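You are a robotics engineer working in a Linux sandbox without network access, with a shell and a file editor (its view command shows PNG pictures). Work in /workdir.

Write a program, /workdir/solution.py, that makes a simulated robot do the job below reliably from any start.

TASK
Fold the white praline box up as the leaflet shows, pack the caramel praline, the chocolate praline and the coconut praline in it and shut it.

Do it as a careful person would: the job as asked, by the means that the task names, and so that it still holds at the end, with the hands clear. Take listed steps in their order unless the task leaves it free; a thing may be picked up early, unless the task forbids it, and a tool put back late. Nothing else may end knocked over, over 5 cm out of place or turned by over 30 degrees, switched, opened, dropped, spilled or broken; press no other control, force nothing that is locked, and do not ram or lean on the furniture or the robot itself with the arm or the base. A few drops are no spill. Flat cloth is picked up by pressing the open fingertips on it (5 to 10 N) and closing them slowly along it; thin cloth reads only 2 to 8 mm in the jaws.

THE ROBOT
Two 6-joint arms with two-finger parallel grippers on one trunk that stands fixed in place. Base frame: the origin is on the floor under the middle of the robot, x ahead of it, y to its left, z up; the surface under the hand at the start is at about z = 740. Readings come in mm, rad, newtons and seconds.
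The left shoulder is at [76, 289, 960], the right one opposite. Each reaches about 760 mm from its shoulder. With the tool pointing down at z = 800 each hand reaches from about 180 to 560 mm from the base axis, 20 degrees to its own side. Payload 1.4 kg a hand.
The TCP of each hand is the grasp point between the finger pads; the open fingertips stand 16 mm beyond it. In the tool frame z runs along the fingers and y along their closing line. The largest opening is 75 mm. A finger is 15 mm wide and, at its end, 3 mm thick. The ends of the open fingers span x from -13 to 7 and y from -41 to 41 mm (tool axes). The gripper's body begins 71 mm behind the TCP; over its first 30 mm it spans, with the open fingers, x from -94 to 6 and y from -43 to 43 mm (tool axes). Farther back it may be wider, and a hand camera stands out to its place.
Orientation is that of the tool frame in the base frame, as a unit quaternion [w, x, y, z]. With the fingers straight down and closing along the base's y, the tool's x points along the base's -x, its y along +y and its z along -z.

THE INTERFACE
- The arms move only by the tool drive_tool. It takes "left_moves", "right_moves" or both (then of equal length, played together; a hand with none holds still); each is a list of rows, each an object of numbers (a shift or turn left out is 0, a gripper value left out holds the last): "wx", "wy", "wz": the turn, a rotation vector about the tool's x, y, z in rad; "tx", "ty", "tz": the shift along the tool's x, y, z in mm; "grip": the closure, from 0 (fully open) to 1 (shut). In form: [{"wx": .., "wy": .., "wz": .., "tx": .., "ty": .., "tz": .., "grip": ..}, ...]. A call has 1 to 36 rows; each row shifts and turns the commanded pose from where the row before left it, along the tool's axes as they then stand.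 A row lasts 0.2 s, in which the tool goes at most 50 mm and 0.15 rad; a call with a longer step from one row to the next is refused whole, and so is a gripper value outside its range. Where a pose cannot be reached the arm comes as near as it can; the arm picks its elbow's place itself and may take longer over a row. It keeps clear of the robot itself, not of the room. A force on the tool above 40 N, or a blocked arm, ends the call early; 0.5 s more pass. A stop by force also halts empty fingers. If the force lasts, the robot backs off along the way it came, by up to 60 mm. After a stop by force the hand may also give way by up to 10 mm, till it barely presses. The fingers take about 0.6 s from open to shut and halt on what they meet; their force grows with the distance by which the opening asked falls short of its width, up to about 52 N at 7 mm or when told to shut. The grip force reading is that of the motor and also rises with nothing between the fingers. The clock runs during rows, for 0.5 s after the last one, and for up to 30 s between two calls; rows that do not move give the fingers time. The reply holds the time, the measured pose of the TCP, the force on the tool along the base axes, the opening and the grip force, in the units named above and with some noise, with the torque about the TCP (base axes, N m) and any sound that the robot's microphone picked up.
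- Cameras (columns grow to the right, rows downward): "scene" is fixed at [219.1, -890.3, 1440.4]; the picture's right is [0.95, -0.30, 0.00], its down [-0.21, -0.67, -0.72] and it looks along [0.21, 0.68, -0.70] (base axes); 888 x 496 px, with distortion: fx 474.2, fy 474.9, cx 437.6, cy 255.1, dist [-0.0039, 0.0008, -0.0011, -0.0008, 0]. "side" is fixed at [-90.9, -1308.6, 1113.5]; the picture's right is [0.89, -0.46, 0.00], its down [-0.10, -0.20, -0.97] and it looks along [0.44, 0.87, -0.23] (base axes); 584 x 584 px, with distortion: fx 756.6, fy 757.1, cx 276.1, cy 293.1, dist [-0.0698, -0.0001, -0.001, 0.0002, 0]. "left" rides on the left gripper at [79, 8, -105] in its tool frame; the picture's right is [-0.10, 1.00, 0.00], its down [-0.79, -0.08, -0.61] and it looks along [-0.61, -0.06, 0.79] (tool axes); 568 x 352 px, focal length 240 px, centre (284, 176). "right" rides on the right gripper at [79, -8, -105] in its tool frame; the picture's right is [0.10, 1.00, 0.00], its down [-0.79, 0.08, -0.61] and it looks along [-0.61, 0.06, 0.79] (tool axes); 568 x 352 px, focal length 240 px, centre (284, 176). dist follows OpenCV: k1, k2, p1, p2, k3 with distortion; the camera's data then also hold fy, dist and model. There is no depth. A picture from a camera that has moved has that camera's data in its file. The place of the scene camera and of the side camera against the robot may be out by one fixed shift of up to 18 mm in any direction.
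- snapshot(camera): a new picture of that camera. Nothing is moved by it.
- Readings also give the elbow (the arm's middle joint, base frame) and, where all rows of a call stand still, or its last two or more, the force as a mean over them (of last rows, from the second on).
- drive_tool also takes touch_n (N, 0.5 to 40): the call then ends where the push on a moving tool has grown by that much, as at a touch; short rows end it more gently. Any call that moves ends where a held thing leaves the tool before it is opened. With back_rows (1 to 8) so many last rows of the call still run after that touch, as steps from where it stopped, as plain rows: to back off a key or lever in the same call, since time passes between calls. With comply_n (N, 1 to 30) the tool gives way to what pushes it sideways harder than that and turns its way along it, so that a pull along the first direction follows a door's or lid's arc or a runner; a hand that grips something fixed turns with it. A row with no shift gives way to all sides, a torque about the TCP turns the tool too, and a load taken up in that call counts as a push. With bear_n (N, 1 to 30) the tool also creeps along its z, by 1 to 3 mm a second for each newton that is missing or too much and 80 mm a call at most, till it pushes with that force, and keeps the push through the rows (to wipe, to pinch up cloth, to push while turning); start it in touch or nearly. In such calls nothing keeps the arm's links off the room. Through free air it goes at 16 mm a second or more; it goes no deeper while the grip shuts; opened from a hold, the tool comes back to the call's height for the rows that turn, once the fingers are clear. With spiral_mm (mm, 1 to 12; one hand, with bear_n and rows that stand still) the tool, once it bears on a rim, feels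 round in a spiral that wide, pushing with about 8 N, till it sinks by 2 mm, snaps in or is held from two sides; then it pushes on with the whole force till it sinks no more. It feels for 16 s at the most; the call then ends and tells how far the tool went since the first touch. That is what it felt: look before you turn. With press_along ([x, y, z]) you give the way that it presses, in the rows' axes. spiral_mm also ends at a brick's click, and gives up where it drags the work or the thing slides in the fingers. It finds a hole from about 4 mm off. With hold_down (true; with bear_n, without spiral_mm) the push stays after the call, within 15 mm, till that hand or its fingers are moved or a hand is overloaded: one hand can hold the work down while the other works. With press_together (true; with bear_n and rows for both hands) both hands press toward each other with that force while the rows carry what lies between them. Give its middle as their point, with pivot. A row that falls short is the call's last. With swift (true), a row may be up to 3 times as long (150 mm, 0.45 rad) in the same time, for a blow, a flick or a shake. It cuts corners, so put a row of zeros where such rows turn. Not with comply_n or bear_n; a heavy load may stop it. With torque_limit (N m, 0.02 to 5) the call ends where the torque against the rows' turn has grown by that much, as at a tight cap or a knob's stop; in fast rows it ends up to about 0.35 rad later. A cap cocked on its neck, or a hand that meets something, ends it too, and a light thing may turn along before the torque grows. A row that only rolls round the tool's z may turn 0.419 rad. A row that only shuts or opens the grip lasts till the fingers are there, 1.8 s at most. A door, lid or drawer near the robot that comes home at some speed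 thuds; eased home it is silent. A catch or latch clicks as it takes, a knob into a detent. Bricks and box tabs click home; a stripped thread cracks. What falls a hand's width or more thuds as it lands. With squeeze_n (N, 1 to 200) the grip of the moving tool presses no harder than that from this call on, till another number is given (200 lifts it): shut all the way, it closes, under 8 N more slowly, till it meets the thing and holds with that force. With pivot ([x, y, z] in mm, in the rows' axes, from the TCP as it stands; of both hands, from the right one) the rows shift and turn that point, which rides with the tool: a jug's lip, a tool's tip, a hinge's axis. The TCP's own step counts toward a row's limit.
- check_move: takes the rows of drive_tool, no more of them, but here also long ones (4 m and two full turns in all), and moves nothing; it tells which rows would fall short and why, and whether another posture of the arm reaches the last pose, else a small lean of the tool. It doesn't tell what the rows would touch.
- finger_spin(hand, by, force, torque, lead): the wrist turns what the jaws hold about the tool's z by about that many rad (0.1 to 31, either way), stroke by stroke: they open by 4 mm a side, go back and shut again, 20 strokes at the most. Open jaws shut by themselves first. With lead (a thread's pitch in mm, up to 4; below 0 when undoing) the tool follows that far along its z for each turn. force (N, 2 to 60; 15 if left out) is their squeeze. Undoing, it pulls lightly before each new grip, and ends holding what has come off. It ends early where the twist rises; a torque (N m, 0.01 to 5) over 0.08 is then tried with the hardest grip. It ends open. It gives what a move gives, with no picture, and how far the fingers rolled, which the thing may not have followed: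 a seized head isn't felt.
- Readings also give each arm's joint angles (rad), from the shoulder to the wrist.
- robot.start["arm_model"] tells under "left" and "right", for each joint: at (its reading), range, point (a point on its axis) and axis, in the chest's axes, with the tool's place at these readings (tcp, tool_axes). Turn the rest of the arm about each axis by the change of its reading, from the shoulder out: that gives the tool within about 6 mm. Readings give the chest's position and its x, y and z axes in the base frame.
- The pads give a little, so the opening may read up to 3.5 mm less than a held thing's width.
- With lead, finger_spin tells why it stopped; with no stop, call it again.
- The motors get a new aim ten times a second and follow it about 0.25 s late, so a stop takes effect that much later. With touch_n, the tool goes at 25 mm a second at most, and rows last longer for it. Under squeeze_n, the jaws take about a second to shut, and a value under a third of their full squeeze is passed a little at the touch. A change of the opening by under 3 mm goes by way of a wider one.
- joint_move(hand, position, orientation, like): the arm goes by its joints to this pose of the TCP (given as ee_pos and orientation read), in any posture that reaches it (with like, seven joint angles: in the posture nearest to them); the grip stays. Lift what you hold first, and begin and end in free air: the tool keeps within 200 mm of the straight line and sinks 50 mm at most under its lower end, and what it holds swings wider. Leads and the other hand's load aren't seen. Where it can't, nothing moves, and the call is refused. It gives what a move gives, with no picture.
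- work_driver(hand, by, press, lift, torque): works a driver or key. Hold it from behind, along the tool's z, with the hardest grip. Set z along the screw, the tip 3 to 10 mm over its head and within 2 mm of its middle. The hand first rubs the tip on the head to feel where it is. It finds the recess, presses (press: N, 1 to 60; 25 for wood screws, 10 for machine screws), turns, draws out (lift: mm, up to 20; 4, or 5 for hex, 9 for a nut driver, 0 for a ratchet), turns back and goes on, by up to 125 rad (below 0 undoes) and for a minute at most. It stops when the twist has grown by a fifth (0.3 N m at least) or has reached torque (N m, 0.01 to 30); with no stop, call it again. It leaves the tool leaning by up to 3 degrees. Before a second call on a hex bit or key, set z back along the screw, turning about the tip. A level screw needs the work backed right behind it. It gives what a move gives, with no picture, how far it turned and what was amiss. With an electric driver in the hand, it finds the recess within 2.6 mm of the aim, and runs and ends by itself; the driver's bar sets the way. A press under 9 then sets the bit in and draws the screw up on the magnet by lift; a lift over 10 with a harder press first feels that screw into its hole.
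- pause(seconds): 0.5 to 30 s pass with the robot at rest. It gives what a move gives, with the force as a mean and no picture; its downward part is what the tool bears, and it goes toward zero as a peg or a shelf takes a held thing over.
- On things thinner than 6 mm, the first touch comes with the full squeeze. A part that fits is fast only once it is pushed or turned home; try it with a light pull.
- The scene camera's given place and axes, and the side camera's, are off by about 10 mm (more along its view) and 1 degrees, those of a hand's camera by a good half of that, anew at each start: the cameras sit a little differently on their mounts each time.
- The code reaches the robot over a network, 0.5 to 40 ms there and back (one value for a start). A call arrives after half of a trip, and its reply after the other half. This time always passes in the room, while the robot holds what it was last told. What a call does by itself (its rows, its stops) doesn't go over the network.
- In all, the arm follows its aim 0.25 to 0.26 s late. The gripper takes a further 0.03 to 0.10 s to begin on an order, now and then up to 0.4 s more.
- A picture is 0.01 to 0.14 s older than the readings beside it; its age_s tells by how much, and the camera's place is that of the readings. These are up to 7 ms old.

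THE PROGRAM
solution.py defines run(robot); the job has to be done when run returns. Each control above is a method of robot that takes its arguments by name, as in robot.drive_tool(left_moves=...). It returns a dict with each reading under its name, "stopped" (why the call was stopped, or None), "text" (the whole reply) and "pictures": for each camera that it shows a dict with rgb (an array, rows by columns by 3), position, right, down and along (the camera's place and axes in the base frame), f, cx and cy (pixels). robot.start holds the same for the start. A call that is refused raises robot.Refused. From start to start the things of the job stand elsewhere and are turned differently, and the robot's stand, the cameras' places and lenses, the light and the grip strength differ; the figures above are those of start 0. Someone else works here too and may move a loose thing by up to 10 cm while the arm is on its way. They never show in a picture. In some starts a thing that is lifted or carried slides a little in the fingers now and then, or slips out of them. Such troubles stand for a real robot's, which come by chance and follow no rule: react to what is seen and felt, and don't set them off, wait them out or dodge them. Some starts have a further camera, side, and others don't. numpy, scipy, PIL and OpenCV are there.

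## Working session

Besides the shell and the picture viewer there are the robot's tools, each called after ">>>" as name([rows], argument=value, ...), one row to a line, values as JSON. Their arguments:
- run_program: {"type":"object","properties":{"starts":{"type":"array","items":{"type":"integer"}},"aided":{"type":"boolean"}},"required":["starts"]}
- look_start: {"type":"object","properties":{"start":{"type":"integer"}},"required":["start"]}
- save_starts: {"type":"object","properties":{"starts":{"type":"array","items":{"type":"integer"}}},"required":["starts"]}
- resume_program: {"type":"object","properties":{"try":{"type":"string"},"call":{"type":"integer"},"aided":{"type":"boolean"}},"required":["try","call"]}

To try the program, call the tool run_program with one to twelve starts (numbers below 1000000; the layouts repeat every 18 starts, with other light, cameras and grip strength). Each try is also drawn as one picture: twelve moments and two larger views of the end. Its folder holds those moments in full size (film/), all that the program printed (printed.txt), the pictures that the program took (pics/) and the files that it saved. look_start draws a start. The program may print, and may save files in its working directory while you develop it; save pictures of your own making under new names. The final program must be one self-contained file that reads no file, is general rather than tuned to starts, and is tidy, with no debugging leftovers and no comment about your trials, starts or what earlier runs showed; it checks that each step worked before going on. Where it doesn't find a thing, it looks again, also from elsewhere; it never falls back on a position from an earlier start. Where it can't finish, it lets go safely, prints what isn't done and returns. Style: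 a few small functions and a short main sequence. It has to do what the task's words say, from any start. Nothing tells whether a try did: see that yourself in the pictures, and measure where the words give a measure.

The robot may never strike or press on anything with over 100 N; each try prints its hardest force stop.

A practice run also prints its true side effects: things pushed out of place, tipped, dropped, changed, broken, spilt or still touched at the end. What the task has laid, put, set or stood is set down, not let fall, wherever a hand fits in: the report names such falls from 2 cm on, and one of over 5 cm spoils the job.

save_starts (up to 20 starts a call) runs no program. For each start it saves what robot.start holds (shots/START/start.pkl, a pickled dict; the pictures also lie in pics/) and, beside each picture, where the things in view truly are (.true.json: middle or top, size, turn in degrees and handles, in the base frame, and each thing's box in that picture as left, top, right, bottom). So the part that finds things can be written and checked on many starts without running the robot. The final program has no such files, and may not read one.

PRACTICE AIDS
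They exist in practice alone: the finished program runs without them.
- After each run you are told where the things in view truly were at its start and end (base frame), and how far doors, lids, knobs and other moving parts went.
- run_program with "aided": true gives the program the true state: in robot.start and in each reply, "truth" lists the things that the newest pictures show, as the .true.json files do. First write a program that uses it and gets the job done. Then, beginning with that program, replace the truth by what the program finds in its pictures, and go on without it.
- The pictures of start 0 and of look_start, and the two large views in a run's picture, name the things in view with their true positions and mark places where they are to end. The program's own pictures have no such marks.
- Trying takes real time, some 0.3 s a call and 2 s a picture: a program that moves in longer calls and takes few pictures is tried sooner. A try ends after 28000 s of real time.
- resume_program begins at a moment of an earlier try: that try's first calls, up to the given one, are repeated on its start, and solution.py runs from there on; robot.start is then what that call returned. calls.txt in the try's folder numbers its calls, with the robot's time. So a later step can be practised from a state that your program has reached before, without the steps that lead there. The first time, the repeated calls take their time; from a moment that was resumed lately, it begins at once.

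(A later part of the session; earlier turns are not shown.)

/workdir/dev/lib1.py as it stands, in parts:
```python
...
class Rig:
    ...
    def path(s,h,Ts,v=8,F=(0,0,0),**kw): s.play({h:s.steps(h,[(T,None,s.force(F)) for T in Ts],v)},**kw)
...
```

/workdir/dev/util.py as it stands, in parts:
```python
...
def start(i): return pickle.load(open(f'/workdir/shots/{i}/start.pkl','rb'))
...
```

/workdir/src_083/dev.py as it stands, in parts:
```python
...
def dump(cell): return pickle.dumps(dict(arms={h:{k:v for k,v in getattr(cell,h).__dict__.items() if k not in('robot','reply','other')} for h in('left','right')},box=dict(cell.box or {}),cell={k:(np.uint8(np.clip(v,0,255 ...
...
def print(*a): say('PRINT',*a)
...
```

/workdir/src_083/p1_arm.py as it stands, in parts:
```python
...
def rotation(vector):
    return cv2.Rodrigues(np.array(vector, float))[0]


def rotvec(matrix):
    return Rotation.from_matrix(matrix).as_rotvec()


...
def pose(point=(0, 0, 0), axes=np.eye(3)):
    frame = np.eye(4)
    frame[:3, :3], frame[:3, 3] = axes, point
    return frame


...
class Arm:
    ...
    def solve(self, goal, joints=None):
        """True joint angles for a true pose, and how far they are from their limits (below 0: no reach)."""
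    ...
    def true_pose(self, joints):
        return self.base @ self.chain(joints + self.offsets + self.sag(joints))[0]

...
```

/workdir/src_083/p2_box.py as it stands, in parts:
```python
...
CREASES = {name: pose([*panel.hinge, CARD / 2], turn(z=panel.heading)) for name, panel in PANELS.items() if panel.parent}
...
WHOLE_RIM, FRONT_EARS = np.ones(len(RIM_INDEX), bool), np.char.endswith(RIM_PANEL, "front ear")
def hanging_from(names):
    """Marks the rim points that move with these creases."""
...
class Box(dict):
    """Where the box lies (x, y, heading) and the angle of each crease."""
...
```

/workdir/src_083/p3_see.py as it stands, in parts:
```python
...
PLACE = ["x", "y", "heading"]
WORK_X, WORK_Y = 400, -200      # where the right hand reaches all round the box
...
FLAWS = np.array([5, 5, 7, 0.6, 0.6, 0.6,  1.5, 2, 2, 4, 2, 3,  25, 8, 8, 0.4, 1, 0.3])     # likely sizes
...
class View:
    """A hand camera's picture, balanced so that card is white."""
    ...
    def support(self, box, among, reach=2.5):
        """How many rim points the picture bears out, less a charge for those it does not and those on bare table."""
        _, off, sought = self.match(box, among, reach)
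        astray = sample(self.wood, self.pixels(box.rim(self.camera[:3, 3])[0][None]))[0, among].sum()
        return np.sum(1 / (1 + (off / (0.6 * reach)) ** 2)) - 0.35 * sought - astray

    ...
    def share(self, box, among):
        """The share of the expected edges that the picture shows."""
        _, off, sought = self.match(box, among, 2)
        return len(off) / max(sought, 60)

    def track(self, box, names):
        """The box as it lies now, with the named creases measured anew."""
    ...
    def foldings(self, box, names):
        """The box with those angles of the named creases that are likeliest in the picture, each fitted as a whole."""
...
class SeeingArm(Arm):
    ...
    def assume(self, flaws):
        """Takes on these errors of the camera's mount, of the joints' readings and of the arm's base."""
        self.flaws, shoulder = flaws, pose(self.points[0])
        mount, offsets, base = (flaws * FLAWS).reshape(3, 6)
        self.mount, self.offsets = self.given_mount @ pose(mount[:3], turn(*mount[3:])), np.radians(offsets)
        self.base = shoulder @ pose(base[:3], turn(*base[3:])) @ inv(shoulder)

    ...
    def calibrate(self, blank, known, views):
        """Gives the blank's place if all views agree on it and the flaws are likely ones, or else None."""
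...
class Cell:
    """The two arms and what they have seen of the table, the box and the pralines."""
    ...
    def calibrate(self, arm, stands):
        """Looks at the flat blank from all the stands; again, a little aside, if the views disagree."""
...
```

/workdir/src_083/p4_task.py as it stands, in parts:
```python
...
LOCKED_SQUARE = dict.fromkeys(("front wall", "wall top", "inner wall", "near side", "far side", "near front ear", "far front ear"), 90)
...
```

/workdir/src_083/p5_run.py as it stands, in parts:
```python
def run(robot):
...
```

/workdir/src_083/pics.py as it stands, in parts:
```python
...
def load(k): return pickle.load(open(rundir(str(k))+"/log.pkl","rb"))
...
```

View /workdir/runs/084_start209/film.png

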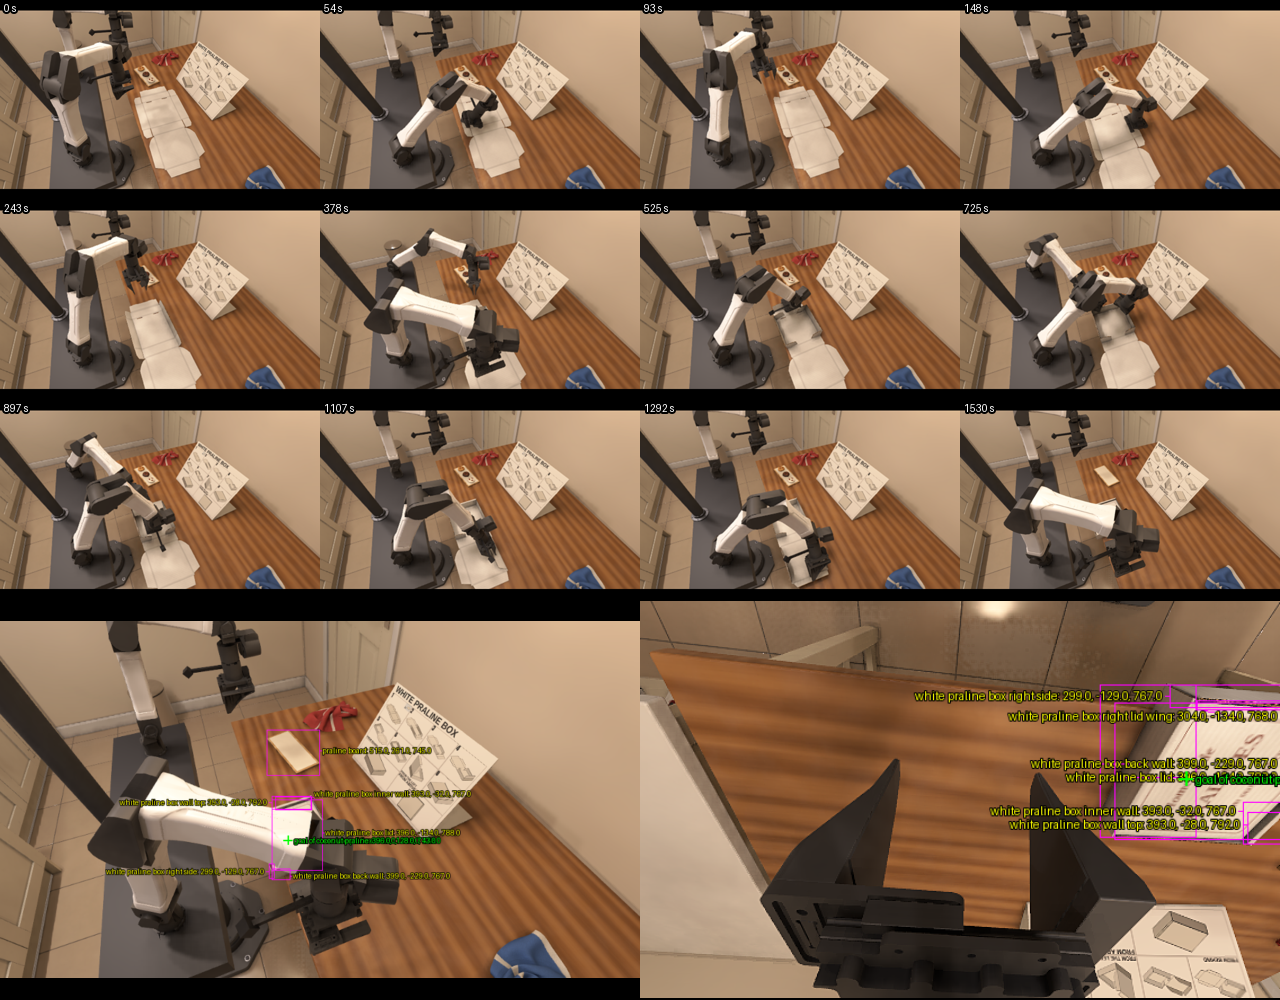

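```bash
cd /workdir; python3 - <<'E'
L=[l.split() for l in open(f'/workdir/runs/084_start209/calls.txt')]
import os
out=''
for l in L:
    if l[3]=='snapshot':
        n=int(l[0]); c=[f for f in os.listdir('runs/084_start209/pics') if f.endswith('png') and int(f.split('_')[0])==n]
        out+=f" [{l[0]}{c[0].split('_')[1][0] if c else ''} {float(l[1]):.0f}s] "
    else: out+=l[3][0]
print(out)
E
cat runs/084_start209/printed.txt | cut -c1-120; ls runs/084_start209/pics | tail -4
```

```text
jjp [4r 3s] jp [7 5s] jp [10 8s] jp [13 11s] jp [16 13s] jp [19 15s] jp [22 18s] jp [25r 20s] jp [28r 22s] jp [31 24s] jp [34 34s] jdddddpdjdp [46 61s] jdddddpdjdp [58 89s] jp [61 92s] ddjp [66 96s] jdddddddjdp [78 114s] jjp [82 119s] jp [85 121s] jp [88 123s] jp [91 126s] jp [94 128s] jp [97 130s] jp [100l 132s] jjp [104 141s] jddddjdp [113l 154s] jdddddpdjdp [125r 183s] jddddjdp [134 197s] jdddddpdjdp [146 221s] jdddddpddjdp [159 245s] jp [162 248s] jdddddddjdp [174r 264s] jp [177 266s] jdddddpddjdp [190 290s] jp [193 292s] jjddjddddpdddjddjjdp [214 330s] jp [217 333s] jjddjddddddpdddjddjjdp [240 371s] jp [243 375s] jjddjddddpdddjddjjdp [264 413s] jp [267 416s] jjddjddddpdddjddjjdp [288 453s] jp [291 456s] jdddddpdjdp [303r 483s] jdddddpdjdp [315 509s] jdddddpdjdp [327 531s] jdddddpddjdp [340 554s] jp [343 556s] jdddddddjdp [355 572s] jddjdp [362 581s] jdddddpdjdp [374 600s] jdddddddddppddddddddddddddddddddddddddjjddddddddddddddddjddddddddddddddddjddddddddddddddddjddddddddddddddddjddjjdp [489 784s] jp [492 790s] jp [495 794s] jddjdp [502 804s] jdddddddddddddppppppdppppppddddjjddddjdddddjddddjddddddddjddjjdp [567 958s] jddjddddpdpdjddjdp [586 992s] jdddddddjdp [598 1008s] jp [601 1011s] jdddddpdjdp [613 1039s] jdddddpdjdp [625 1064s] jdddddpddjdp [638 1088s] jddddpddjp [649 1113s]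 jp [652 1116s] jdddddddjdp [664 1132s] jp [667 1135s] jddddjdp [676 1148s] jdddddpdjdp [688 1176s] jdddddpdjdp [700 1201s] jdddddpddjdp [713 1224s] jddddpddjp [724 1249s] jp [727 1252s] jdddddddjdp [739 1268s] jp [742 1271s] jdddddpddjdp [755 1299s] jdddddpdjdp [767 1321s] jdddddpddjdp [780 1340s] jjdp [785 1345s] jp [788 1348s] jp [791 1350s] ddddddddjdp [803 1370s] jp [806 1372s] jp [809 1375s] jp [812 1378s] ddddddddjdp [824 1396s] jp [827 1399s] jp [830 1401s] jp [833 1404s] ddddddddjdp [845 1422s] jjp [849l 1426s] jddddjp [857 1438s] jdddddpddddjjdp [873 1467s] jddjdddddddddddddpddddjjdp [900 1522s] ddjddj
Trying again: the right hand cannot reach [ 362. -135.  815.]
Trying again: the right arm: stopped in row 11 (right hand): the force on the tool passed its limit at 40 N (the reading
Trying again: the right arm: stopped in row 17 (right hand): the force on the tool passed its limit at 40 N (the reading
Trying again: the right arm: stopped in row 10 (right hand): the arm was blocked; the commanded pose is now the measured
Trying again: the left arm: out of reach
Trying again: the right arm: out of reach
Trying again: the right arm: stopped in row 11 (right hand): the force on the tool passed its limit at 40 N (the reading
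The box is folded, packed and shut.
936_right.json
936_right.png
964_right.json
964_right.png
```

>>> run_program(starts=[309,311,314,318])

```text
start 309: the program ran to its end; ended at 1296 s after 762 calls; force stops 3, the hardest at 40 N; side effects: none; picture: runs/085_start309/film.png
truly, at the start (base frame, mm): white praline box middle [288.0, -202.0, 741.0], turned -164.0 degrees; caramel praline middle [338.0, 266.0, 758.0], turned 6.0 degrees; white praline box inside top [289.0, -203.0, 743.0], turned -164.0 degrees; chocolate praline middle [346.0, 187.0, 758.0], turned 46.0 degrees; coconut praline middle [355.0, 107.0, 758.0], turned 86.0 degrees; praline board middle [346.0, 187.0, 745.0], turned -174.0 degrees; white praline box front wall middle [253.0, -80.0, 741.0], turned to -0.0 degrees (shut 90.0, open 0.0); white praline box wall top middle [245.0, -53.0, 741.0], turned to -0.0 degrees (shut 90.0, open 0.0); white praline box left front ear middle [369.0, -45.0, 741.0], turned to -0.0 degrees (shut 90.0, open 0.0); white praline box left side middle [405.0, -167.0, 741.0], turned to 0.0 degrees (shut 90.0, open 0.0); white praline box inner wall middle [237.0, -26.0, 741.0], turned to 0.0 degrees (shut 90.0, open 0.0); white praline box right side middle [172.0, -236.0, 741.0], turned to 0.0 degrees (shut 90.0, open 0.0); red napkin middle [551.0, 310.0, 753.0], its own corners [[619.0, 294.0, 741.0], [626.0, 374.0, 751.0], [450.0, 289.0, 741.0], [558.0, 210.0, 742.0]], 35% lying open; white praline box back wall middle [324.0, -323.0, 741.0], turned to -0.0 degrees (shut 90.0, open 0.0); white praline box left back ear middle [440.0, -289.0, 741.0], turned to 0.0 degrees (shut 90.0, open 0.0); white praline box right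 back ear middle [207.0, -357.0, 741.0], turned to 0.0 degrees (shut 90.0, open 0.0)
truly, at the end (base frame, mm): white praline box middle [375.0, -128.0, 741.0], turned -177.0 degrees; caramel praline middle [346.0, -162.0, 751.0], turned -12.0 degrees; white praline box inside top [375.0, -130.0, 743.0], turned -177.0 degrees; chocolate praline middle [411.0, -86.0, 751.0], turned 36.0 degrees; coconut praline middle [339.0, -89.0, 751.0], turned 81.0 degrees; praline board middle [346.0, 187.0, 745.0], turned -174.0 degrees; white praline box right back ear middle [311.0, -230.0, 767.0], turned to 89.4 degrees (shut 90.0, open 0.0); white praline box back wall middle [380.0, -230.0, 767.0], turned to 87.6 degrees (shut 90.0, open 0.0); red napkin middle [551.0, 310.0, 753.0], its own corners [[619.0, 294.0, 741.0], [626.0, 374.0, 751.0], [450.0, 289.0, 741.0], [558.0, 210.0, 742.0]], 35% lying open; white praline box left back ear middle [448.0, -223.0, 767.0], turned to 89.4 degrees (shut 90.0, open 0.0); white praline box lid middle [375.0, -135.0, 788.0], turned to 94.4 degrees (shut 90.0, open 0.0); white praline box right lid wing middle [283.0, -137.0, 768.0], turned to 91.1 degrees (shut 90.0, open 0.0); white praline box right side middle [278.0, -133.0, 767.0], turned to 89.7 degrees (shut 90.0, open 0.0); white praline box left lid wing middle [465.0, -127.0, 768.0], turned to 94.0 degrees (shut 90.0, open 0.0); white praline box wall top middle [369.0, -29.0, 791.0], turned to 90.6 degrees (shut 90.0, open 0.0); white praline box left side middle [471.0, -123.0, 767.0], turned to 89.6 degrees (shut 90.0, open 0.0)
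truly, parts that move: white praline box front wall turns from 90 (shut) to 0 (open) degrees: -0 at the start, -0.5 to 92.5 on the way, 89.4 at the end; white praline box wall top turns from 90 (shut) to 0 (open) degrees: -0 at the start, -1.3 to 95 on the way, 90.6 at the end; white praline box left front ear turns from 90 (shut) to 0 (open) degrees: -0 at the start, -5.2 to 149.6 on the way, 89.6 at the end; white praline box left side turns from 90 (shut) to 0 (open) degrees: 0 at the start, 0 to 138.1 on the way, 89.6 at the end; white praline box inner wall turns from 90 (shut) to 0 (open) degrees: 0 at the start, 0 to 134.2 on the way, 88.7 at the end; white praline box right side turns from 90 (shut) to 0 (open) degrees: 0 at the start, 0 to 131.2 on the way, 89.7 at the end; white praline box back wall turns from 90 (shut) to 0 (open) degrees: -0 at the start, -3.1 to 90.5 on the way, 87.6 at the end; white praline box left back ear turns from 90 (shut) to 0 (open) degrees: 0 at the start, -5.4 to 143 on the way, 89.4 at the end
Trying again: the right arm: stopped in row 15 (right hand): the force on the tool passed its limit at 40 N (the readings are from after the stop); the commanded pose is now the measured one
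Trying again: the right arm: stopped in row 2 (right hand): the force on the tool passed its limit at 40 N (the readings are from after the stop); the commanded pose is now the measured one
Trying again: the right arm: stopped in row 12 (right hand): the force on the tool passed its limit at 40 N (the readings are from after the stop); the commanded pose is now the measured one
The box is folded, packed and shut.

start 311: the program ran to its end; ended at 1412 s after 869 calls; force stops 4, the hardest at 40 N; side effects: praline caramel was dropped, not set down; praline chocolate was dropped, not set down; caramel praline was let fall 7 cm into its place; chocolate praline was let fall 7 cm into its place; picture: runs/085_start311/film.png
truly, at the start (base frame, mm): white praline box middle [434.0, -189.0, 741.0], turned 151.0 degrees; caramel praline middle [306.0, 178.0, 758.0], turned 51.0 degrees; white praline box inside top [433.0, -190.0, 743.0], turned 151.0 degrees; chocolate praline middle [368.0, 128.0, 758.0], turned 91.0 degrees; coconut praline middle [430.0, 77.0, 758.0], turned 131.0 degrees; praline board middle [368.0, 128.0, 745.0], turned -129.0 degrees; white praline box right side middle [328.0, -130.0, 741.0], turned to 0.0 degrees (shut 90.0, open 0.0); white praline box right front ear middle [390.0, -18.0, 741.0], turned to -0.0 degrees (shut 90.0, open 0.0); white praline box right back ear middle [267.0, -240.0, 741.0], turned to 0.0 degrees (shut 90.0, open 0.0); white praline box back wall middle [373.0, -300.0, 741.0], turned to -0.0 degrees (shut 90.0, open 0.0); white praline box front wall middle [496.0, -78.0, 741.0], turned to -0.0 degrees (shut 90.0, open 0.0); white praline box inner wall middle [523.0, -29.0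, 741.0], turned to 0.0 degrees (shut 90.0, open 0.0); white praline box wall top middle [509.0, -53.0, 741.0], turned to -0.0 degrees (shut 90.0, open 0.0); white praline box right lid wing middle [214.0, -355.0, 741.0], turned to 0.0 degrees (shut 90.0, open 0.0); white praline box left side middle [540.0, -248.0, 741.0], turned to 0.0 degrees (shut 90.0, open 0.0); white praline box lid middle [314.0, -406.0, 741.0], turned to -0.0 degrees (shut 90.0, open 0.0)
truly, at the end (base frame, mm): white praline box middle [430.0, -128.0, 741.0], turned -178.0 degrees; caramel praline middle [397.0, -170.0, 751.0], turned 23.0 degrees; white praline box inside top [430.0, -130.0, 743.0], turned -178.0 degrees; chocolate praline middle [464.0, -92.0, 751.0], turned 79.0 degrees; coconut praline middle [391.0, -88.0, 751.0], turned 127.0 degrees; praline board middle [368.0, 128.0, 745.0], turned -129.0 degrees; white praline box right back ear middle [364.0, -229.0, 767.0], turned to 89.4 degrees (shut 90.0, open 0.0); white praline box back wall middle [433.0, -231.0, 767.0], turned to 87.6 degrees (shut 90.0, open 0.0); white praline box left back ear middle [501.0, -225.0, 767.0], turned to 89.5 degrees (shut 90.0, open 0.0); red napkin middle [651.0, 260.0, 753.0], its own corners [[719.0, 244.0, 741.0], [726.0, 324.0, 751.0], [550.0, 239.0, 741.0], [658.0, 161.0, 742.0]], 35% lying open; white praline box lid middle [430.0, -135.0, 788.0], turned to 94.4 degrees (shut 90.0, open 0.0); white praline box right lid wing middle [340.0, -135.0, 768.0], turned to 94.2 degrees (shut 90.0, open 0.0); white praline box right side middle [333.0, -131.0, 767.0], turned to 89.7 degrees (shut 90.0, open 0.0); white praline box wall top middle [427.0, -30.0, 792.0], turned to 89.8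 degrees (shut 90.0, open 0.0); white praline box right front ear middle [360.0, -32.0, 767.0], turned to 89.6 degrees (shut 90.0, open 0.0); white praline box front wall middle [427.0, -26.0, 767.0], turned to 89.4 degrees (shut 90.0, open 0.0)
truly, parts that move: white praline box right side turns from 90 (shut) to 0 (open) degrees: 0 at the start, 0 to 137.7 on the way, 89.7 at the end; white praline box right front ear turns from 90 (shut) to 0 (open) degrees: -0 at the start, -4.6 to 150.1 on the way, 89.6 at the end; white praline box right back ear turns from 90 (shut) to 0 (open) degrees: 0 at the start, -4.8 to 149.9 on the way, 89.4 at the end; white praline box back wall turns from 90 (shut) to 0 (open) degrees: -0 at the start, -3.3 to 90.5 on the way, 87.6 at the end; white praline box front wall turns from 90 (shut) to 0 (open) degrees: -0 at the start, -1.7 to 91.5 on the way, 89.4 at the end; white praline box inner wall turns from 90 (shut) to 0 (open) degrees: 0 at the start, -0.1 to 132.5 on the way, 89.6 at the end; white praline box wall top turns from 90 (shut) to 0 (open) degrees: -0 at the start, -2.1 to 93 on the way, 89.8 at the end; white praline box right lid wing turns from 90 (shut) to 0 (open) degrees: 0 at the start, 0 to 159.8 on the way, 94.2 at the end
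Trying again: the right arm: stopped in row 3 (right hand): the force on the tool passed its limit at 40 N (the readings are from after the stop); the commanded pose is now the measured one
Trying again: the right arm: stopped in row 3 (right hand): the force on the tool passed its limit at 40 N (the readings are from after the stop); the commanded pose is now the measured one
Trying again: the right arm: stopped in row 3 (right hand): the force on the tool passed its limit at 40 N (the readings are from after the stop); the commanded pose is now the measured one
Trying again: the right arm: stopped in row 3 (right hand): the force on the tool passed its limit at 40 N (the readings are from after the stop); the commanded pose is now the measured one
Trying again: the left hand cannot reach [ 370. -163.  767.]
Trying again: the left hand cannot reach [431. -87. 786.]
Trying again: the left hand cannot reach [433. -85. 786.]
The box is folded, packed and shut.

start 314: the program ran to its end; ended at 1262 s after 758 calls; force stops 1, the hardest at 40 N; side effects: none; picture: runs/085_start314/film.png
truly, at the start (base frame, mm): white praline box middle [498.0, -171.0, 741.0], turned 158.0 degrees; caramel praline middle [420.0, 169.0, 758.0], turned 102.0 degrees; white praline box inside top [498.0, -172.0, 743.0], turned 158.0 degrees; chocolate praline middle [498.0, 186.0, 758.0], turned 142.0 degrees; coconut praline middle [577.0, 203.0, 758.0], turned -178.0 degrees; praline board middle [498.0, 186.0, 745.0], turned -78.0 degrees; white praline box right side middle [386.0, -125.0, 741.0], turned to 0.0 degrees (shut 90.0, open 0.0); white praline box right back ear middle [339.0, -242.0, 741.0], turned to 0.0 degrees (shut 90.0, open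 0.0); white praline box right front ear middle [433.0, -7.0, 741.0], turned to -0.0 degrees (shut 90.0, open 0.0); white praline box inner wall middle [567.0, -1.0, 741.0], turned to 0.0 degrees (shut 90.0, open 0.0); white praline box back wall middle [451.0, -288.0, 741.0], turned to -0.0 degrees (shut 90.0, open 0.0); white praline box right lid wing middle [301.0, -362.0, 741.0], turned to 0.0 degrees (shut 90.0, open 0.0); white praline box wall top middle [556.0, -27.0, 741.0], turned to -0.0 degrees (shut 90.0, open 0.0); white praline box front wall middle [546.0, -53.0, 741.0], turned to -0.0 degrees (shut 90.0, open 0.0); white praline box lid middle [406.0, -401.0, 741.0], turned to 0.0 degrees (shut 90.0, open 0.0); red napkin middle [701.0, 359.0, 753.0], its own corners [[769.0, 343.0, 741.0], [776.0, 424.0, 751.0], [600.0, 339.0, 741.0], [708.0, 260.0, 742.0]], 35% lying open
truly, at the end (base frame, mm): white praline box middle [403.0, -121.0, 741.0], turned 180.0 degrees; caramel praline middle [365.0, -152.0, 751.0], turned 66.0 degrees; white praline box inside top [403.0, -122.0, 743.0], turned 180.0 degrees; chocolate praline middle [437.0, -84.0, 751.0], turned 110.0 degrees; coconut praline middle [364.0, -78.0, 751.0], turned 141.0 degrees; praline board middle [498.0, 186.0, 745.0], turned -78.0 degrees; white praline box right back ear middle [333.0, -218.0, 767.0], turned to 89.4 degrees (shut 90.0, open 0.0); white praline box back wall middle [402.0, -223.0, 767.0], turned to 87.6 degrees (shut 90.0, open 0.0); white praline box left back ear middle [471.0, -220.0, 767.0], turned to 89.4 degrees (shut 90.0, open 0.0); white praline box lid middle [403.0, -128.0, 788.0], turned to 94.4 degrees (shut 90.0, open 0.0); white praline box right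 lid wing middle [311.0, -124.0, 768.0], turned to 90.2 degrees (shut 90.0, open 0.0); white praline box right side middle [306.0, -120.0, 767.0], turned to 89.8 degrees (shut 90.0, open 0.0); white praline box wall top middle [404.0, -22.0, 792.0], turned to 90.0 degrees (shut 90.0, open 0.0); white praline box right front ear middle [336.0, -22.0, 767.0], turned to 89.6 degrees (shut 90.0, open 0.0); white praline box front wall middle [404.0, -19.0, 767.0], turned to 89.4 degrees (shut 90.0, open 0.0); white praline box inner wall middle [403.0, -26.0, 767.0], turned to 89.3 degrees (shut 90.0, open 0.0)
truly, parts that move: white praline box right side turns from 90 (shut) to 0 (open) degrees: 0 at the start, 0 to 138.1 on the way, 89.8 at the end; white praline box right back ear turns from 90 (shut) to 0 (open) degrees: 0 at the start, -5.4 to 149.8 on the way, 89.4 at the end; white praline box right front ear turns from 90 (shut) to 0 (open) degrees: -0 at the start, -5.3 to 149.3 on the way, 89.6 at the end; white praline box inner wall turns from 90 (shut) to 0 (open) degrees: 0 at the start, 0 to 133.5 on the way, 89.3 at the end; white praline box back wall turns from 90 (shut) to 0 (open) degrees: -0 at the start, -3.4 to 90.5 on the way, 87.6 at the end; white praline box right lid wing turns from 90 (shut) to 0 (open) degrees: 0 at the start, 0 to 152.6 on the way, 90.2 at the end; white praline box wall top turns from 90 (shut) to 0 (open) degrees: -0 at the start, -1.4 to 93.5 on the way, 90 at the end; white praline box front wall turns from 90 (shut) to 0 (open) degrees: -0 at the start, -1.9 to 90.9 on the way, 89.4 at the end
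Trying again: the right arm: stopped in row 11 (right hand): the force on the tool passed its limit at 40 N (the readings are from after the stop); the commanded pose is now the measured one
The box is folded, packed and shut.

start 318: the program ran to its end; ended at 1578 s after 877 calls; force stops 0; side effects: none; picture: runs/085_start318/film.png
truly, at the start (base frame, mm): white praline box middle [491.0, -151.0, 741.0], turned 165.0 degrees; caramel praline middle [504.0, 151.0, 758.0], turned -114.0 degrees; white praline box inside top [490.0, -153.0, 743.0], turned 165.0 degrees; chocolate praline middle [431.0, 183.0, 758.0], turned -74.0 degrees; coconut praline middle [358.0, 215.0, 758.0], turned -34.0 degrees; praline board middle [431.0, 183.0, 745.0], turned 66.0 degrees; white praline box right front ear middle [407.0, 4.0, 741.0], turned to -0.0 degrees (shut 90.0, open 0.0); white praline box right side middle [373.0, -120.0, 741.0], turned to 0.0 degrees (shut 90.0, open 0.0); white praline box inner wall middle [538.0, 26.0, 741.0], turned to 0.0 degrees (shut 90.0, open 0.0); white praline box right back ear middle [341.0, -241.0, 741.0], turned to 0.0 degrees (shut 90.0, open 0.0); white praline box wall top middle [531.0, -1.0, 741.0], turned to -0.0 degrees (shut 90.0, open 0.0); white praline box front wall middle [524.0, -29.0, 741.0], turned to -0.0 degrees (shut 90.0, open 0.0); white praline box back wall middle [458.0, -274.0, 741.0], turned to -0.0 degrees (shut 90.0, open 0.0); white praline box right lid wing middle [318.0, -365.0, 741.0], turned to 0.0 degrees (shut 90.0, open 0.0); red napkin middle [701.0, 310.0, 753.0], its own corners [[769.0, 294.0, 741.0], [776.0, 374.0, 751.0], [600.0, 289.0, 741.0], [708.0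, 211.0, 742.0]], 35% lying open; white praline box left front ear middle [641.0, -60.0, 741.0], turned to -0.0 degrees (shut 90.0, open 0.0)
truly, at the end (base frame, mm): white praline box middle [476.0, -21.0, 741.0], turned -171.0 degrees; caramel praline middle [442.0, -62.0, 751.0], turned -143.0 degrees; white praline box inside top [476.0, -23.0, 743.0], turned -171.0 degrees; chocolate praline middle [504.0, 16.0, 751.0], turned -93.0 degrees; coconut praline middle [430.0, 9.0, 751.0], turned -61.0 degrees; praline board middle [431.0, 184.0, 745.0], turned 66.0 degrees; white praline box lid flap middle [510.0, -247.0, 956.0], turned to 63.0 degrees (shut 90.0, open 0.0); white praline box right lid wing middle [411.0, -208.0, 869.0], turned to 89.2 degrees (shut 90.0, open 0.0); white praline box lid middle [504.0, -209.0, 856.0], turned to 19.0 degrees (shut 90.0, open 0.0); white praline box wall top middle [461.0, 77.0, 792.0], turned to 87.4 degrees (shut 90.0, open 0.0); white praline box right front ear middle [395.0, 66.0, 767.0], turned to 89.6 degrees (shut 90.0, open 0.0); white praline box front wall middle [461.0, 80.0, 767.0], turned to 89.4 degrees (shut 90.0, open 0.0); white praline box inner wall middle [462.0, 73.0, 767.0], turned to 91.7 degrees (shut 90.0, open 0.0); white praline box left front ear middle [528.0, 87.0, 767.0], turned to 89.6 degrees (shut 90.0, open 0.0); white praline box right back ear middle [423.0, -129.0, 767.0], turned to 87.6 degrees (shut 90.0, open 0.0); white praline box left lid wing middle [598.0, -180.0, 869.0], turned to 77.1 degrees (shut 90.0, open 0.0)
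truly, parts that move: white praline box right front ear turns from 90 (shut) to 0 (open) degrees: -0 at the start, -5.3 to 149.6 on the way, 89.6 at the end; white praline box right side turns from 90 (shut) to 0 (open) degrees: 0 at the start, 0 to 138.1 on the way, 89.9 at the end; white praline box inner wall turns from 90 (shut) to 0 (open) degrees: 0 at the start, 0 to 134.5 on the way, 91.7 at the end; white praline box right back ear turns from 90 (shut) to 0 (open) degrees: 0 at the start, -5.5 to 149.8 on the way, 87.6 at the end; white praline box wall top turns from 90 (shut) to 0 (open) degrees: -0 at the start, -1.5 to 91.7 on the way, 87.4 at the end; white praline box front wall turns from 90 (shut) to 0 (open) degrees: -0 at the start, -1.2 to 90.7 on the way, 89.4 at the end; white praline box back wall turns from 90 (shut) to 0 (open) degrees: -0 at the start, -2.6 to 90.7 on the way, 61.7 at the end; white praline box right lid wing turns from 90 (shut) to 0 (open) degrees: 0 at the start, 0 to 149.8 on the way, 89.2 at the end
Stopped: the lid does not stay shut. Not done: shut the lid.
```

```bash
cd /workdir; cat > src/cl.py <<'E'
#!/usr/bin/env python3
import sys,os
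r='/workdir/runs/'+sys.argv[1]; a=int(sys.argv[2]) if len(sys.argv)>2 else 0
L=[l.split() for l in open(r+'/calls.txt')]
print(''.join(f" [{l[0]} {float(l[1]):.0f}s] " if l[3]=='snapshot' else l[3][0] for l in L if int(l[0])>=a))
print(' '.join(f[:-4].replace('_right','r').replace('_left','l') for f in sorted(os.listdir(r+'/pics')) if f.endswith('png')))
print(sorted(os.listdir(r+'/film')))
E
chmod +x src/cl.py; src/cl.py 085_start318 400; src/cl.py 085_start311 400; cat runs/085_start318/pics/$(ls runs/085_start318/pics | grep json | tail -1)
```

```text
p [401 673s] jp [404 676s] jdddddpdjdp [416 704s] jdddddpdjdp [428 732s] jdddddpdjdp [440 756s] jdddddpddjdp [453 780s] jddddpddjp [464 805s] jp [467 808s] jdddddpdjdp [479 835s] jdddddpdjdp [491 862s] jdddddpddjdp [504 884s] jddddpddjp [515 909s] jddddpddjp [526 935s] jddddpddjp [537 962s] jddddpddjp [548 988s] jddddpddjp [559 1015s] jddddpddjp [570 1041s] jddddpddjp [581 1068s] jp [584 1071s] jdddddddjdp [596 1087s] jp [599 1090s] jdddddpdjdp [611 1117s] jdddddpdjdp [623 1139s] jdddddpddjdp [636 1158s] jjdp [641 1165s] jp [644 1167s] jp [647 1170s] ddddddddjdp [659 1188s] jp [662 1191s] jp [665 1194s] jp [668 1196s] ddddddddjdp [680 1214s] jp [683 1217s] jp [686 1220s] jp [689 1222s] ddddddddjdp [701 1240s] jjp [705 1244s] jddddjp [713 1256s] jdddddpddddjjdp [729 1286s] jddjdddddddddddddpddddjjdp [756 1342s] jp [759 1346s] jddjdddddddddddddpddddjjdp [786 1400s] jp [789 1404s] jddjdddddddddddddpddddjjdp [816 1458s] jp [819 1463s] jddjdddddddddddddpddddjjdp [846 1516s] jp [849 1523s] jddjdddddddddddddpddddddjddj
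000l 000r 000_scene 000_side 004r 008r 011r 015r 018r 021r 025r 028r 032r 035r 039r 055r 071r 074r 089r 094l 097l 100l 104l 107l 110l 114l 119r 134r 149r 163r 178r 181r 195r 199r 222r 225r 248r 251r 274r 277r 300r 303r 316r 329r 343r 346r 358r 366l 378l 417r 437r 449r 452r 465r 478r 490r 504r 515r 518r 531r 544r 557r 569r 580r 592r 603r 615r 626r 638r 641r 653r 656r 668r 681r 694r 699l 702l 705l 718l 721l 724l 727l 739l 742l 745l 748l 760l 765r 773r 789r 817r 820r 848r 851r 879r 882r 909r 912r
['00_0s.png', '01_55s.png', '02_94s.png', '03_154s.png', '04_241s.png', '05_379s.png', '06_529s.png', '07_728s.png', '08_903s.png', '09_1120s.png', '10_1308s.png', '11_1578s.png']
dddpdjdp [408 647s] jdddddddddddddddddddddddddddddddjjddddddddjddjjdp [458 729s] jddjddddpdpdjddjdp [477 762s] jdddddddjdp [489 778s] jp [492 781s] jp [495 784s] jdddddpdjdp [507 812s] jdddddpdjdp [519 841s] jdddddpddjdp [532 865s] jddddpddjp [543 891s] jp [546 893s] jdddddpdjdp [558 921s] jdddddpdjdp [570 949s] jddddjdp [579 960s] jddddjdp [588 971s] jdddddpddjdp [601 995s] jddddpddjp [612 1020s] jddddpddjp [623 1045s] jddddpddjp [634 1071s] jp [637 1075s] jdddddpdjdp [649 1102s] jdddddpdjdp [661 1129s] jdddddpddjdp [674 1148s] jjdp [679 1154s] jp [682 1156s] jp [685 1159s] jp [688 1162s] ddddddjdp [698 1178s] jp [701 1181s] jp [704 1184s] ddddddddjdp [716 1200s] jp [719 1203s] jp [722 1206s] jp [725 1208s] ddddddjdp [735 1223s] jp [738 1226s] jp [741 1228s] jp [744 1230s] jp [747 1233s] jp [750 1236s] jp [753 1239s] jp [756 1242s] jp [759 1245s] ddddddjdp [769 1257s] jp [772 1260s] jp [775 1262s] ddddddddjdp [787 1279s] jp [790 1281s] jp [793 1284s] jp [796 1286s] ddddddddjdp [808 1304s] jjp [812 1308s] jddddjp [820 1320s] jdddddpddddjjdp [836 1349s] jddjdddddddddddddpddddjjdp [863 1404s] ddjddj
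000l 000r 000_scene 000_side 004r 008r 011r 015r 018r 021r 025r 028r 032r 035r 039r 055r 058r 073r 085r 097r 112r 117l 120l 123l 126l 130l 133l 136l 141r 144r 148r 151r 155r 158r 161r 165r 168r 171r 175r 178r 181r 185r 199r 213r 227r 241r 244r 259r 262r 285r 288r 310r 314r 336r 339r 362r 365r 378r 391r 406r 419r 422r 436r 443l 456l 508r 528r 540r 543r 546r 559r 572r 585r 597r 600r 612r 625r 634r 643r 657r 668r 680r 691r 694r 707r 719r 732r 737l 741l 744l 747l 757l 760l 763l 775l 778l 781l 784l 795l 798l 801l 804l 807l 810l 813l 816l 819l 829l 832l 835l 847l 850l 854l 857l 869l 873r 881r 897r 925r
['00_0s.png', '01_54s.png', '02_90s.png', '03_145s.png', '04_217s.png', '05_336s.png', '06_467s.png', '07_675s.png', '08_791s.png', '09_987s.png', '10_1156s.png', '11_1412s.png']
{"position": [270.4, -195.7, 1136.2], "right": [-0.213, 0.9766, 0.0281], "down": [0.601, 0.1083, 0.7919], "along": [0.7703, 0.1856, -0.61], "f": 239.8, "cx": 284.0, "cy": 176.0, "age_s": 0.025}
```

View /workdir/runs/085_start318/film.png

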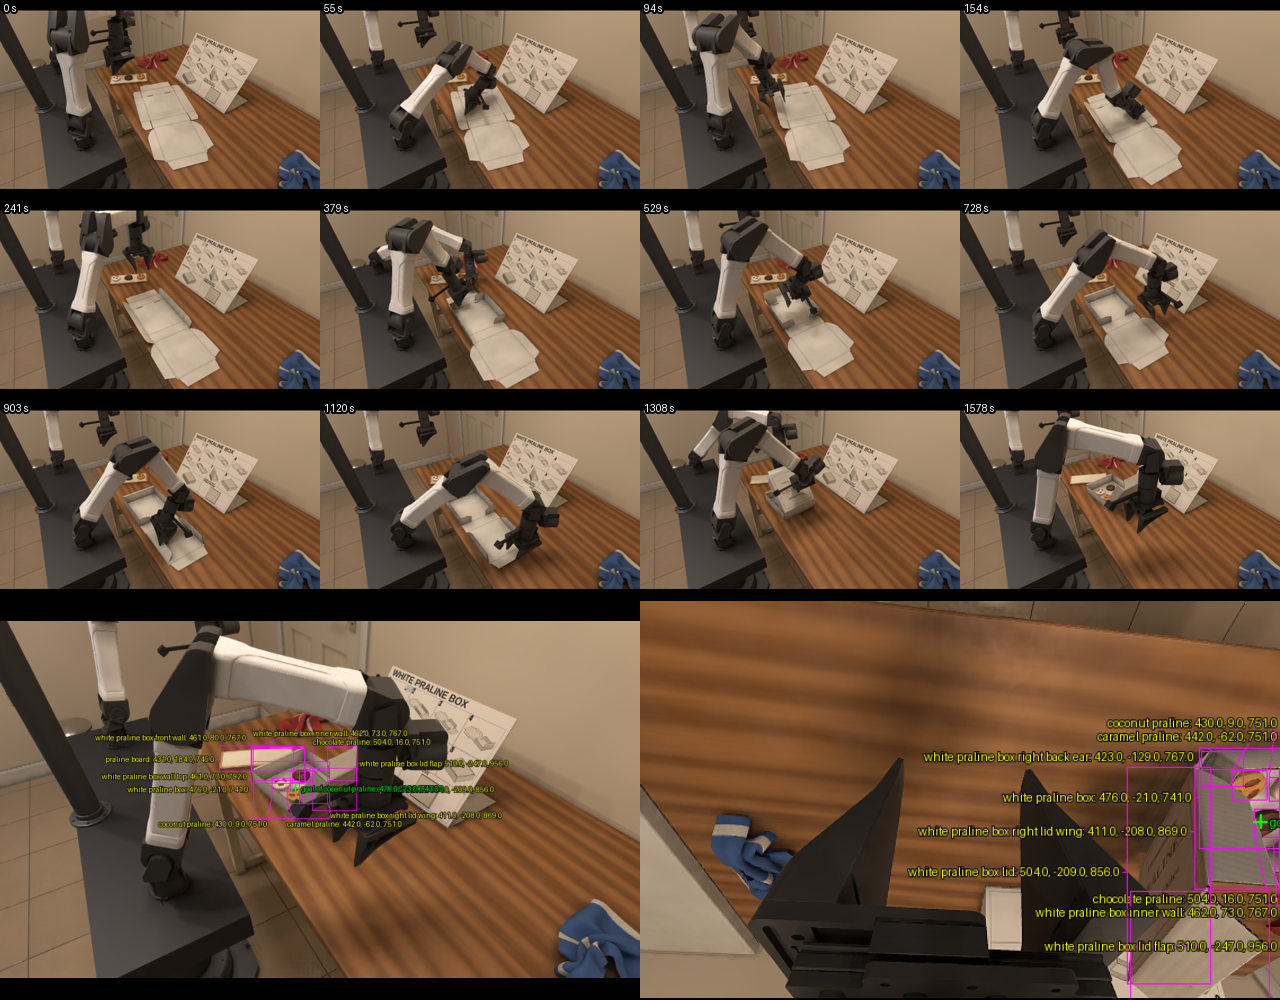

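```bash
cd /workdir; python3 - <<'E'
import cv2,numpy as np
r='runs/085_start318/'
ims=[cv2.imread(r+f'pics/{n}_right.png') for n in (504,515,638,694,789,817)]
a=np.vstack([np.hstack(ims[i:i+3]) for i in (0,3)])
f=cv2.imread(r+'film/10_1308s.png'); print(f.shape)
f=cv2.resize(f[:250*f.shape[0]//360,f.shape[1]//3:f.shape[1]*5//6],None,fx=1,fy=1)
f=cv2.resize(f,None,fx=420/f.shape[0],fy=420/f.shape[0],interpolation=cv2.INTER_CUBIC)
b=np.zeros((420,a.shape[1],3),np.uint8); b[:,:f.shape[1]]=f
b[:352,568:]=np.hstack([cv2.imread(r+f'pics/{n}_right.png') for n in (765,848)])
cv2.imwrite('view/a.png',np.vstack([a,b]))
E
```

```text
(400, 640, 3)
```

View /workdir/view/a.png

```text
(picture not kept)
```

```bash
cd /workdir; for r in runs/07[6-9]_* runs/08[012]_*; do echo -n "${r#runs/} "; grep -h "LOOK FG\|LOOK NW" $r/out.txt | awk '{print $3}' | grep -E '[A-Z]([6-9][0-9]|1[0-9][0-9])\(' | tr '\n' ' '; echo; done
```

```text
076_start4 
077_start0 FG81(80) FG91(91) NW77(77) NW87(87) NW90(91) 
077_start3 
077_start4 
077_start6 FG81(80) FG94(94) NW77(77) NW85(86) NW93(93) 
078_start1 FG80(80) FG92(92) NW77(77) NW82(86) NW92(93) 
078_start2 FG81(80) FG92(93) NW80(78) NW84(83) NW89(88) 
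078_start5 FG80(80) FG92(92) NW84(84) NW89(89) NW89(89) NW91(91) 
078_start7 FG80(80) FG94(94) NW79(78) NW89(89) 
079_start10 FG80(80) FG94(94) NW79(80) NW86(86) NW87(89) NW94(96) 
079_start11 FG80(79) FG92(92) NW71(74) NW90(91) 
079_start4 FG82(80) FG94(94) 
079_start9 FG80(80) FG94(94) NW79(79) NW79(78) NW87(87) NW87(87) NW87(87) NW87(87) NW87(87) NW87(87) NW89(89) 
080_start12 
080_start3 FG80(79) FG94(94) NW76(77) NW81(82) NW81(82) NW89(91) 
080_start4 FG81(80) FG96(95) NW73(74) NW87(88) NW92(93) 
080_start8 FG81(80) FG92(92) NW80(80) NW87(87) NW93(93) 
081_start13 FG81(80) FG96(96) NW77(79) NW82(83) NW82(83) NW91(92) 
081_start14 FG78(77) FG93(93) NW79(79) NW83(83) NW83(83) NW84(84) NW91(92) 
081_start15 FG80(80) FG90(90) NW80(79) NW86(85) NW85(84) NW89(89) 
081_start16 FG81(81) FG95(95) NW74(75) NW90(91) 
082_start17 FG81(80) FG94(94) NW79(80) NW84(84) NW84(85) NW93(94) 
082_start20 FG80(80) FG94(94) NW75(75) NW82(82) NW86(86) NW88(88) NW89(89) 
082_start30 FG80(79) FG97(96) NW79(80) NW83(84) NW83(84) NW87(88) NW88(89) NW87(89) NW89(90) 
082_start5 FG80(79) FG94(94) NW83(82) NW86(87) NW87(87) NW87(87) NW94(94) 
```

>>> save_starts(starts=[318,311,209,108])

```text
shots/318: start.pkl, pics/000_scene.true.json, pics/000_right.true.json, pics/000_left.true.json, pics/000_side.true.json
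shots/311: start.pkl, pics/000_scene.true.json, pics/000_right.true.json, pics/000_left.true.json, pics/000_side.true.json
shots/209: start.pkl, pics/000_scene.true.json, pics/000_right.true.json, pics/000_left.true.json, pics/000_side.true.json
shots/108: start.pkl, pics/000_scene.true.json, pics/000_right.true.json, pics/000_left.true.json, pics/000_side.true.json
```

```bash
cd /workdir/src; cat t10.py; ls; nproc
```

```text
from t8 import *
a,views,box=load('/workdir/runs/'+sys.argv[1],'left'); b=a.calibrate(box,True,views); print((a.flaws*FLAWS).round(1),norm(a.flaws),[round(v.share(b,WHOLE_RIM),2) for v in views])
cl.py
dev.py
e1.py
ed.py
ev.py
fake.py
fakes.sh
final.py
main.py
main_seq.py
mar.py
mk.py
o.py
o.sh
out.sh
p1_arm.py
p2_box.py
p3_see.py
p3_truth.py
p4_task.py
p5_run.py
pics.py
pr.py
scratch.py
seg.sh
syn.py
t1.py
t10.py
t11.py
t12.py
t13.py
t14.py
t15.py
t2.py
t3.py
t4.py
t5.py
t6.py
t7.py
t8.py
t9.py
vis.txt
vt.py
2
```

```bash
cd /workdir/src; export OMP_NUM_THREADS=1; cat > rp.py <<'E'
import sys,pickle,json,os
exec(''.join(open('/workdir/src/'+f).read() for f in('p1_arm.py','p2_box.py','p3_see.py','p4_task.py')))
class R:
    def __init__(s,n): s.start=pickle.load(open(f'/workdir/shots/{n}/start.pkl','rb'))
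class Run:
    def __init__(s,run):
        s.r='/workdir/runs/'+run; s.cell=Cell(R(run.split('start')[1]))
        s.ns={h:[int(f[:-len(h)-5]) for f in sorted(os.listdir(s.r+'/pics')) if f.endswith(h+'.png')][1:] for h in('left','right')}
    def view(s,h,n):
        a=getattr(s.cell,h); j=json.load(open(f'{s.r}/pics/{n:03d}_{h}.json')); j['rgb']=cv2.imread(f'{s.r}/pics/{n:03d}_{h}.png')[...,::-1]
        cam=pose(j['position'],rotation(rotvec(np.transpose([j[k] for k in('right','down','along')]))))
        b,a.base=a.base,np.eye(4); q=a.solve(cam@inv(a.given_mount))[0]; a.base=b
        return View(j,q,a.true_pose(q)@a.mount)
    def cal(s):
        f=s.r+'/rcal.pkl'; a=s.cell.right
        if not os.path.exists(f):
            vs=[s.view('right',n) for n in s.ns['right'][:10]]
            b=a.calibrate(Box(dict.fromkeys(CREASES,0.0),x=WORK_X,y=WORK_Y,heading=90),False,vs); pickle.dump((dict(b),a.flaws),open(f,'wb'))
        b,fl=pickle.load(open(f,'rb')); a.assume(fl); return Box(b)
def show(b,*k): return ' '.join(f'{x}={b[x]:.1f}' for x in (*PLACE,*k))
E
cat > t16.py <<'E'
from rp import *
r=Run('085_start318'); b=r.cal(); print(show(b),(r.cell.right.flaws*FLAWS).round(1))
b.update(LOCKED_SQUARE,x=395,y=-130,heading=90); b.update({'near back ear':87,'far back ear':87})
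for n,name,prior in [(449,None,0),(452,'far wing',0),(465,'far wing',13),(478,'far wing',26),(490,'far wing',30),(504,'far wing',78),(515,'far wing',95),(518,'near wing',0)]:
    v=r.view('right',n)
    if name: b[name]=prior
    b=v.track(b,[name] if name else []); print(n,show(b,'far wing'),v.share(b,WHOLE_RIM))
    if n in(504,515):
        for f in v.foldings(b,[name]): print('   ',show(f,'far wing','lift'),v.support(f,WHOLE_RIM),v.share(f,WHOLE_RIM))
        print([(a,round(v.support(Box(b,**{name:a}),hanging_from([name]),2.5))) for a in range(60,102,3)])
E
python3 t16.py
```

```text
x=473.5 y=-147.7 heading=75.2 [-2.9  2.1  5.5 -0.2  0.3 -0.1  0.  -1.1  0.7  2.2 -1.9  0.9 -0.   0.
 -4.4 -0.1 -0.8  0. ]
449 x=396.6 y=-128.8 heading=90.1 far wing=0.0 0.7166666666666667
452 x=397.0 y=-126.9 heading=90.4 far wing=0.0 0.9910714285714286
465 x=397.3 y=-129.1 heading=90.3 far wing=2.0 0.9913793103448276
478 x=398.2 y=-129.1 heading=90.6 far wing=24.2 0.9913793103448276
490 x=397.7 y=-128.9 heading=90.5 far wing=40.8 0.9823008849557522
504 x=392.3 y=-129.3 heading=90.7 far wing=79.7 0.9452054794520548
    x=392.3 y=-129.3 heading=90.7 far wing=79.7 lift=0.2 82.83195957210663 0.9452054794520548
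    x=393.0 y=-128.4 heading=90.6 far wing=82.7 lift=2.0 78.74320838886763 0.9452054794520548
    x=391.4 y=-130.6 heading=90.8 far wing=76.0 lift=-2.0 76.8377242680811 0.9319727891156463
[(60, -47), (63, -45), (66, -31), (69, -14), (72, -5), (75, 7), (78, 23), (81, 21), (84, 3), (87, -8), (90, -9), (93, -9), (96, -9), (99, -10)]
515 x=390.8 y=-128.1 heading=89.5 far wing=90.0 0.9305555555555556
    x=390.8 y=-128.2 heading=89.5 far wing=90.0 lift=0.5 81.4359316984737 0.9375
    x=390.1 y=-128.9 heading=89.6 far wing=88.0 lift=-0.7 79.34191888142654 0.9440559440559441
    x=391.3 y=-128.5 heading=89.4 far wing=70.0 lift=0.3 4.345842500458822 0.6458333333333334
[(60, -53), (63, -52), (66, -50), (69, -49), (72, -48), (75, -43), (78, -32), (81, -10), (84, -4), (87, 14), (90, 28), (93, 6), (96, -9), (99, -8)]
518 x=391.0 y=-128.1 heading=89.6 far wing=90.0 0.9934640522875817
```

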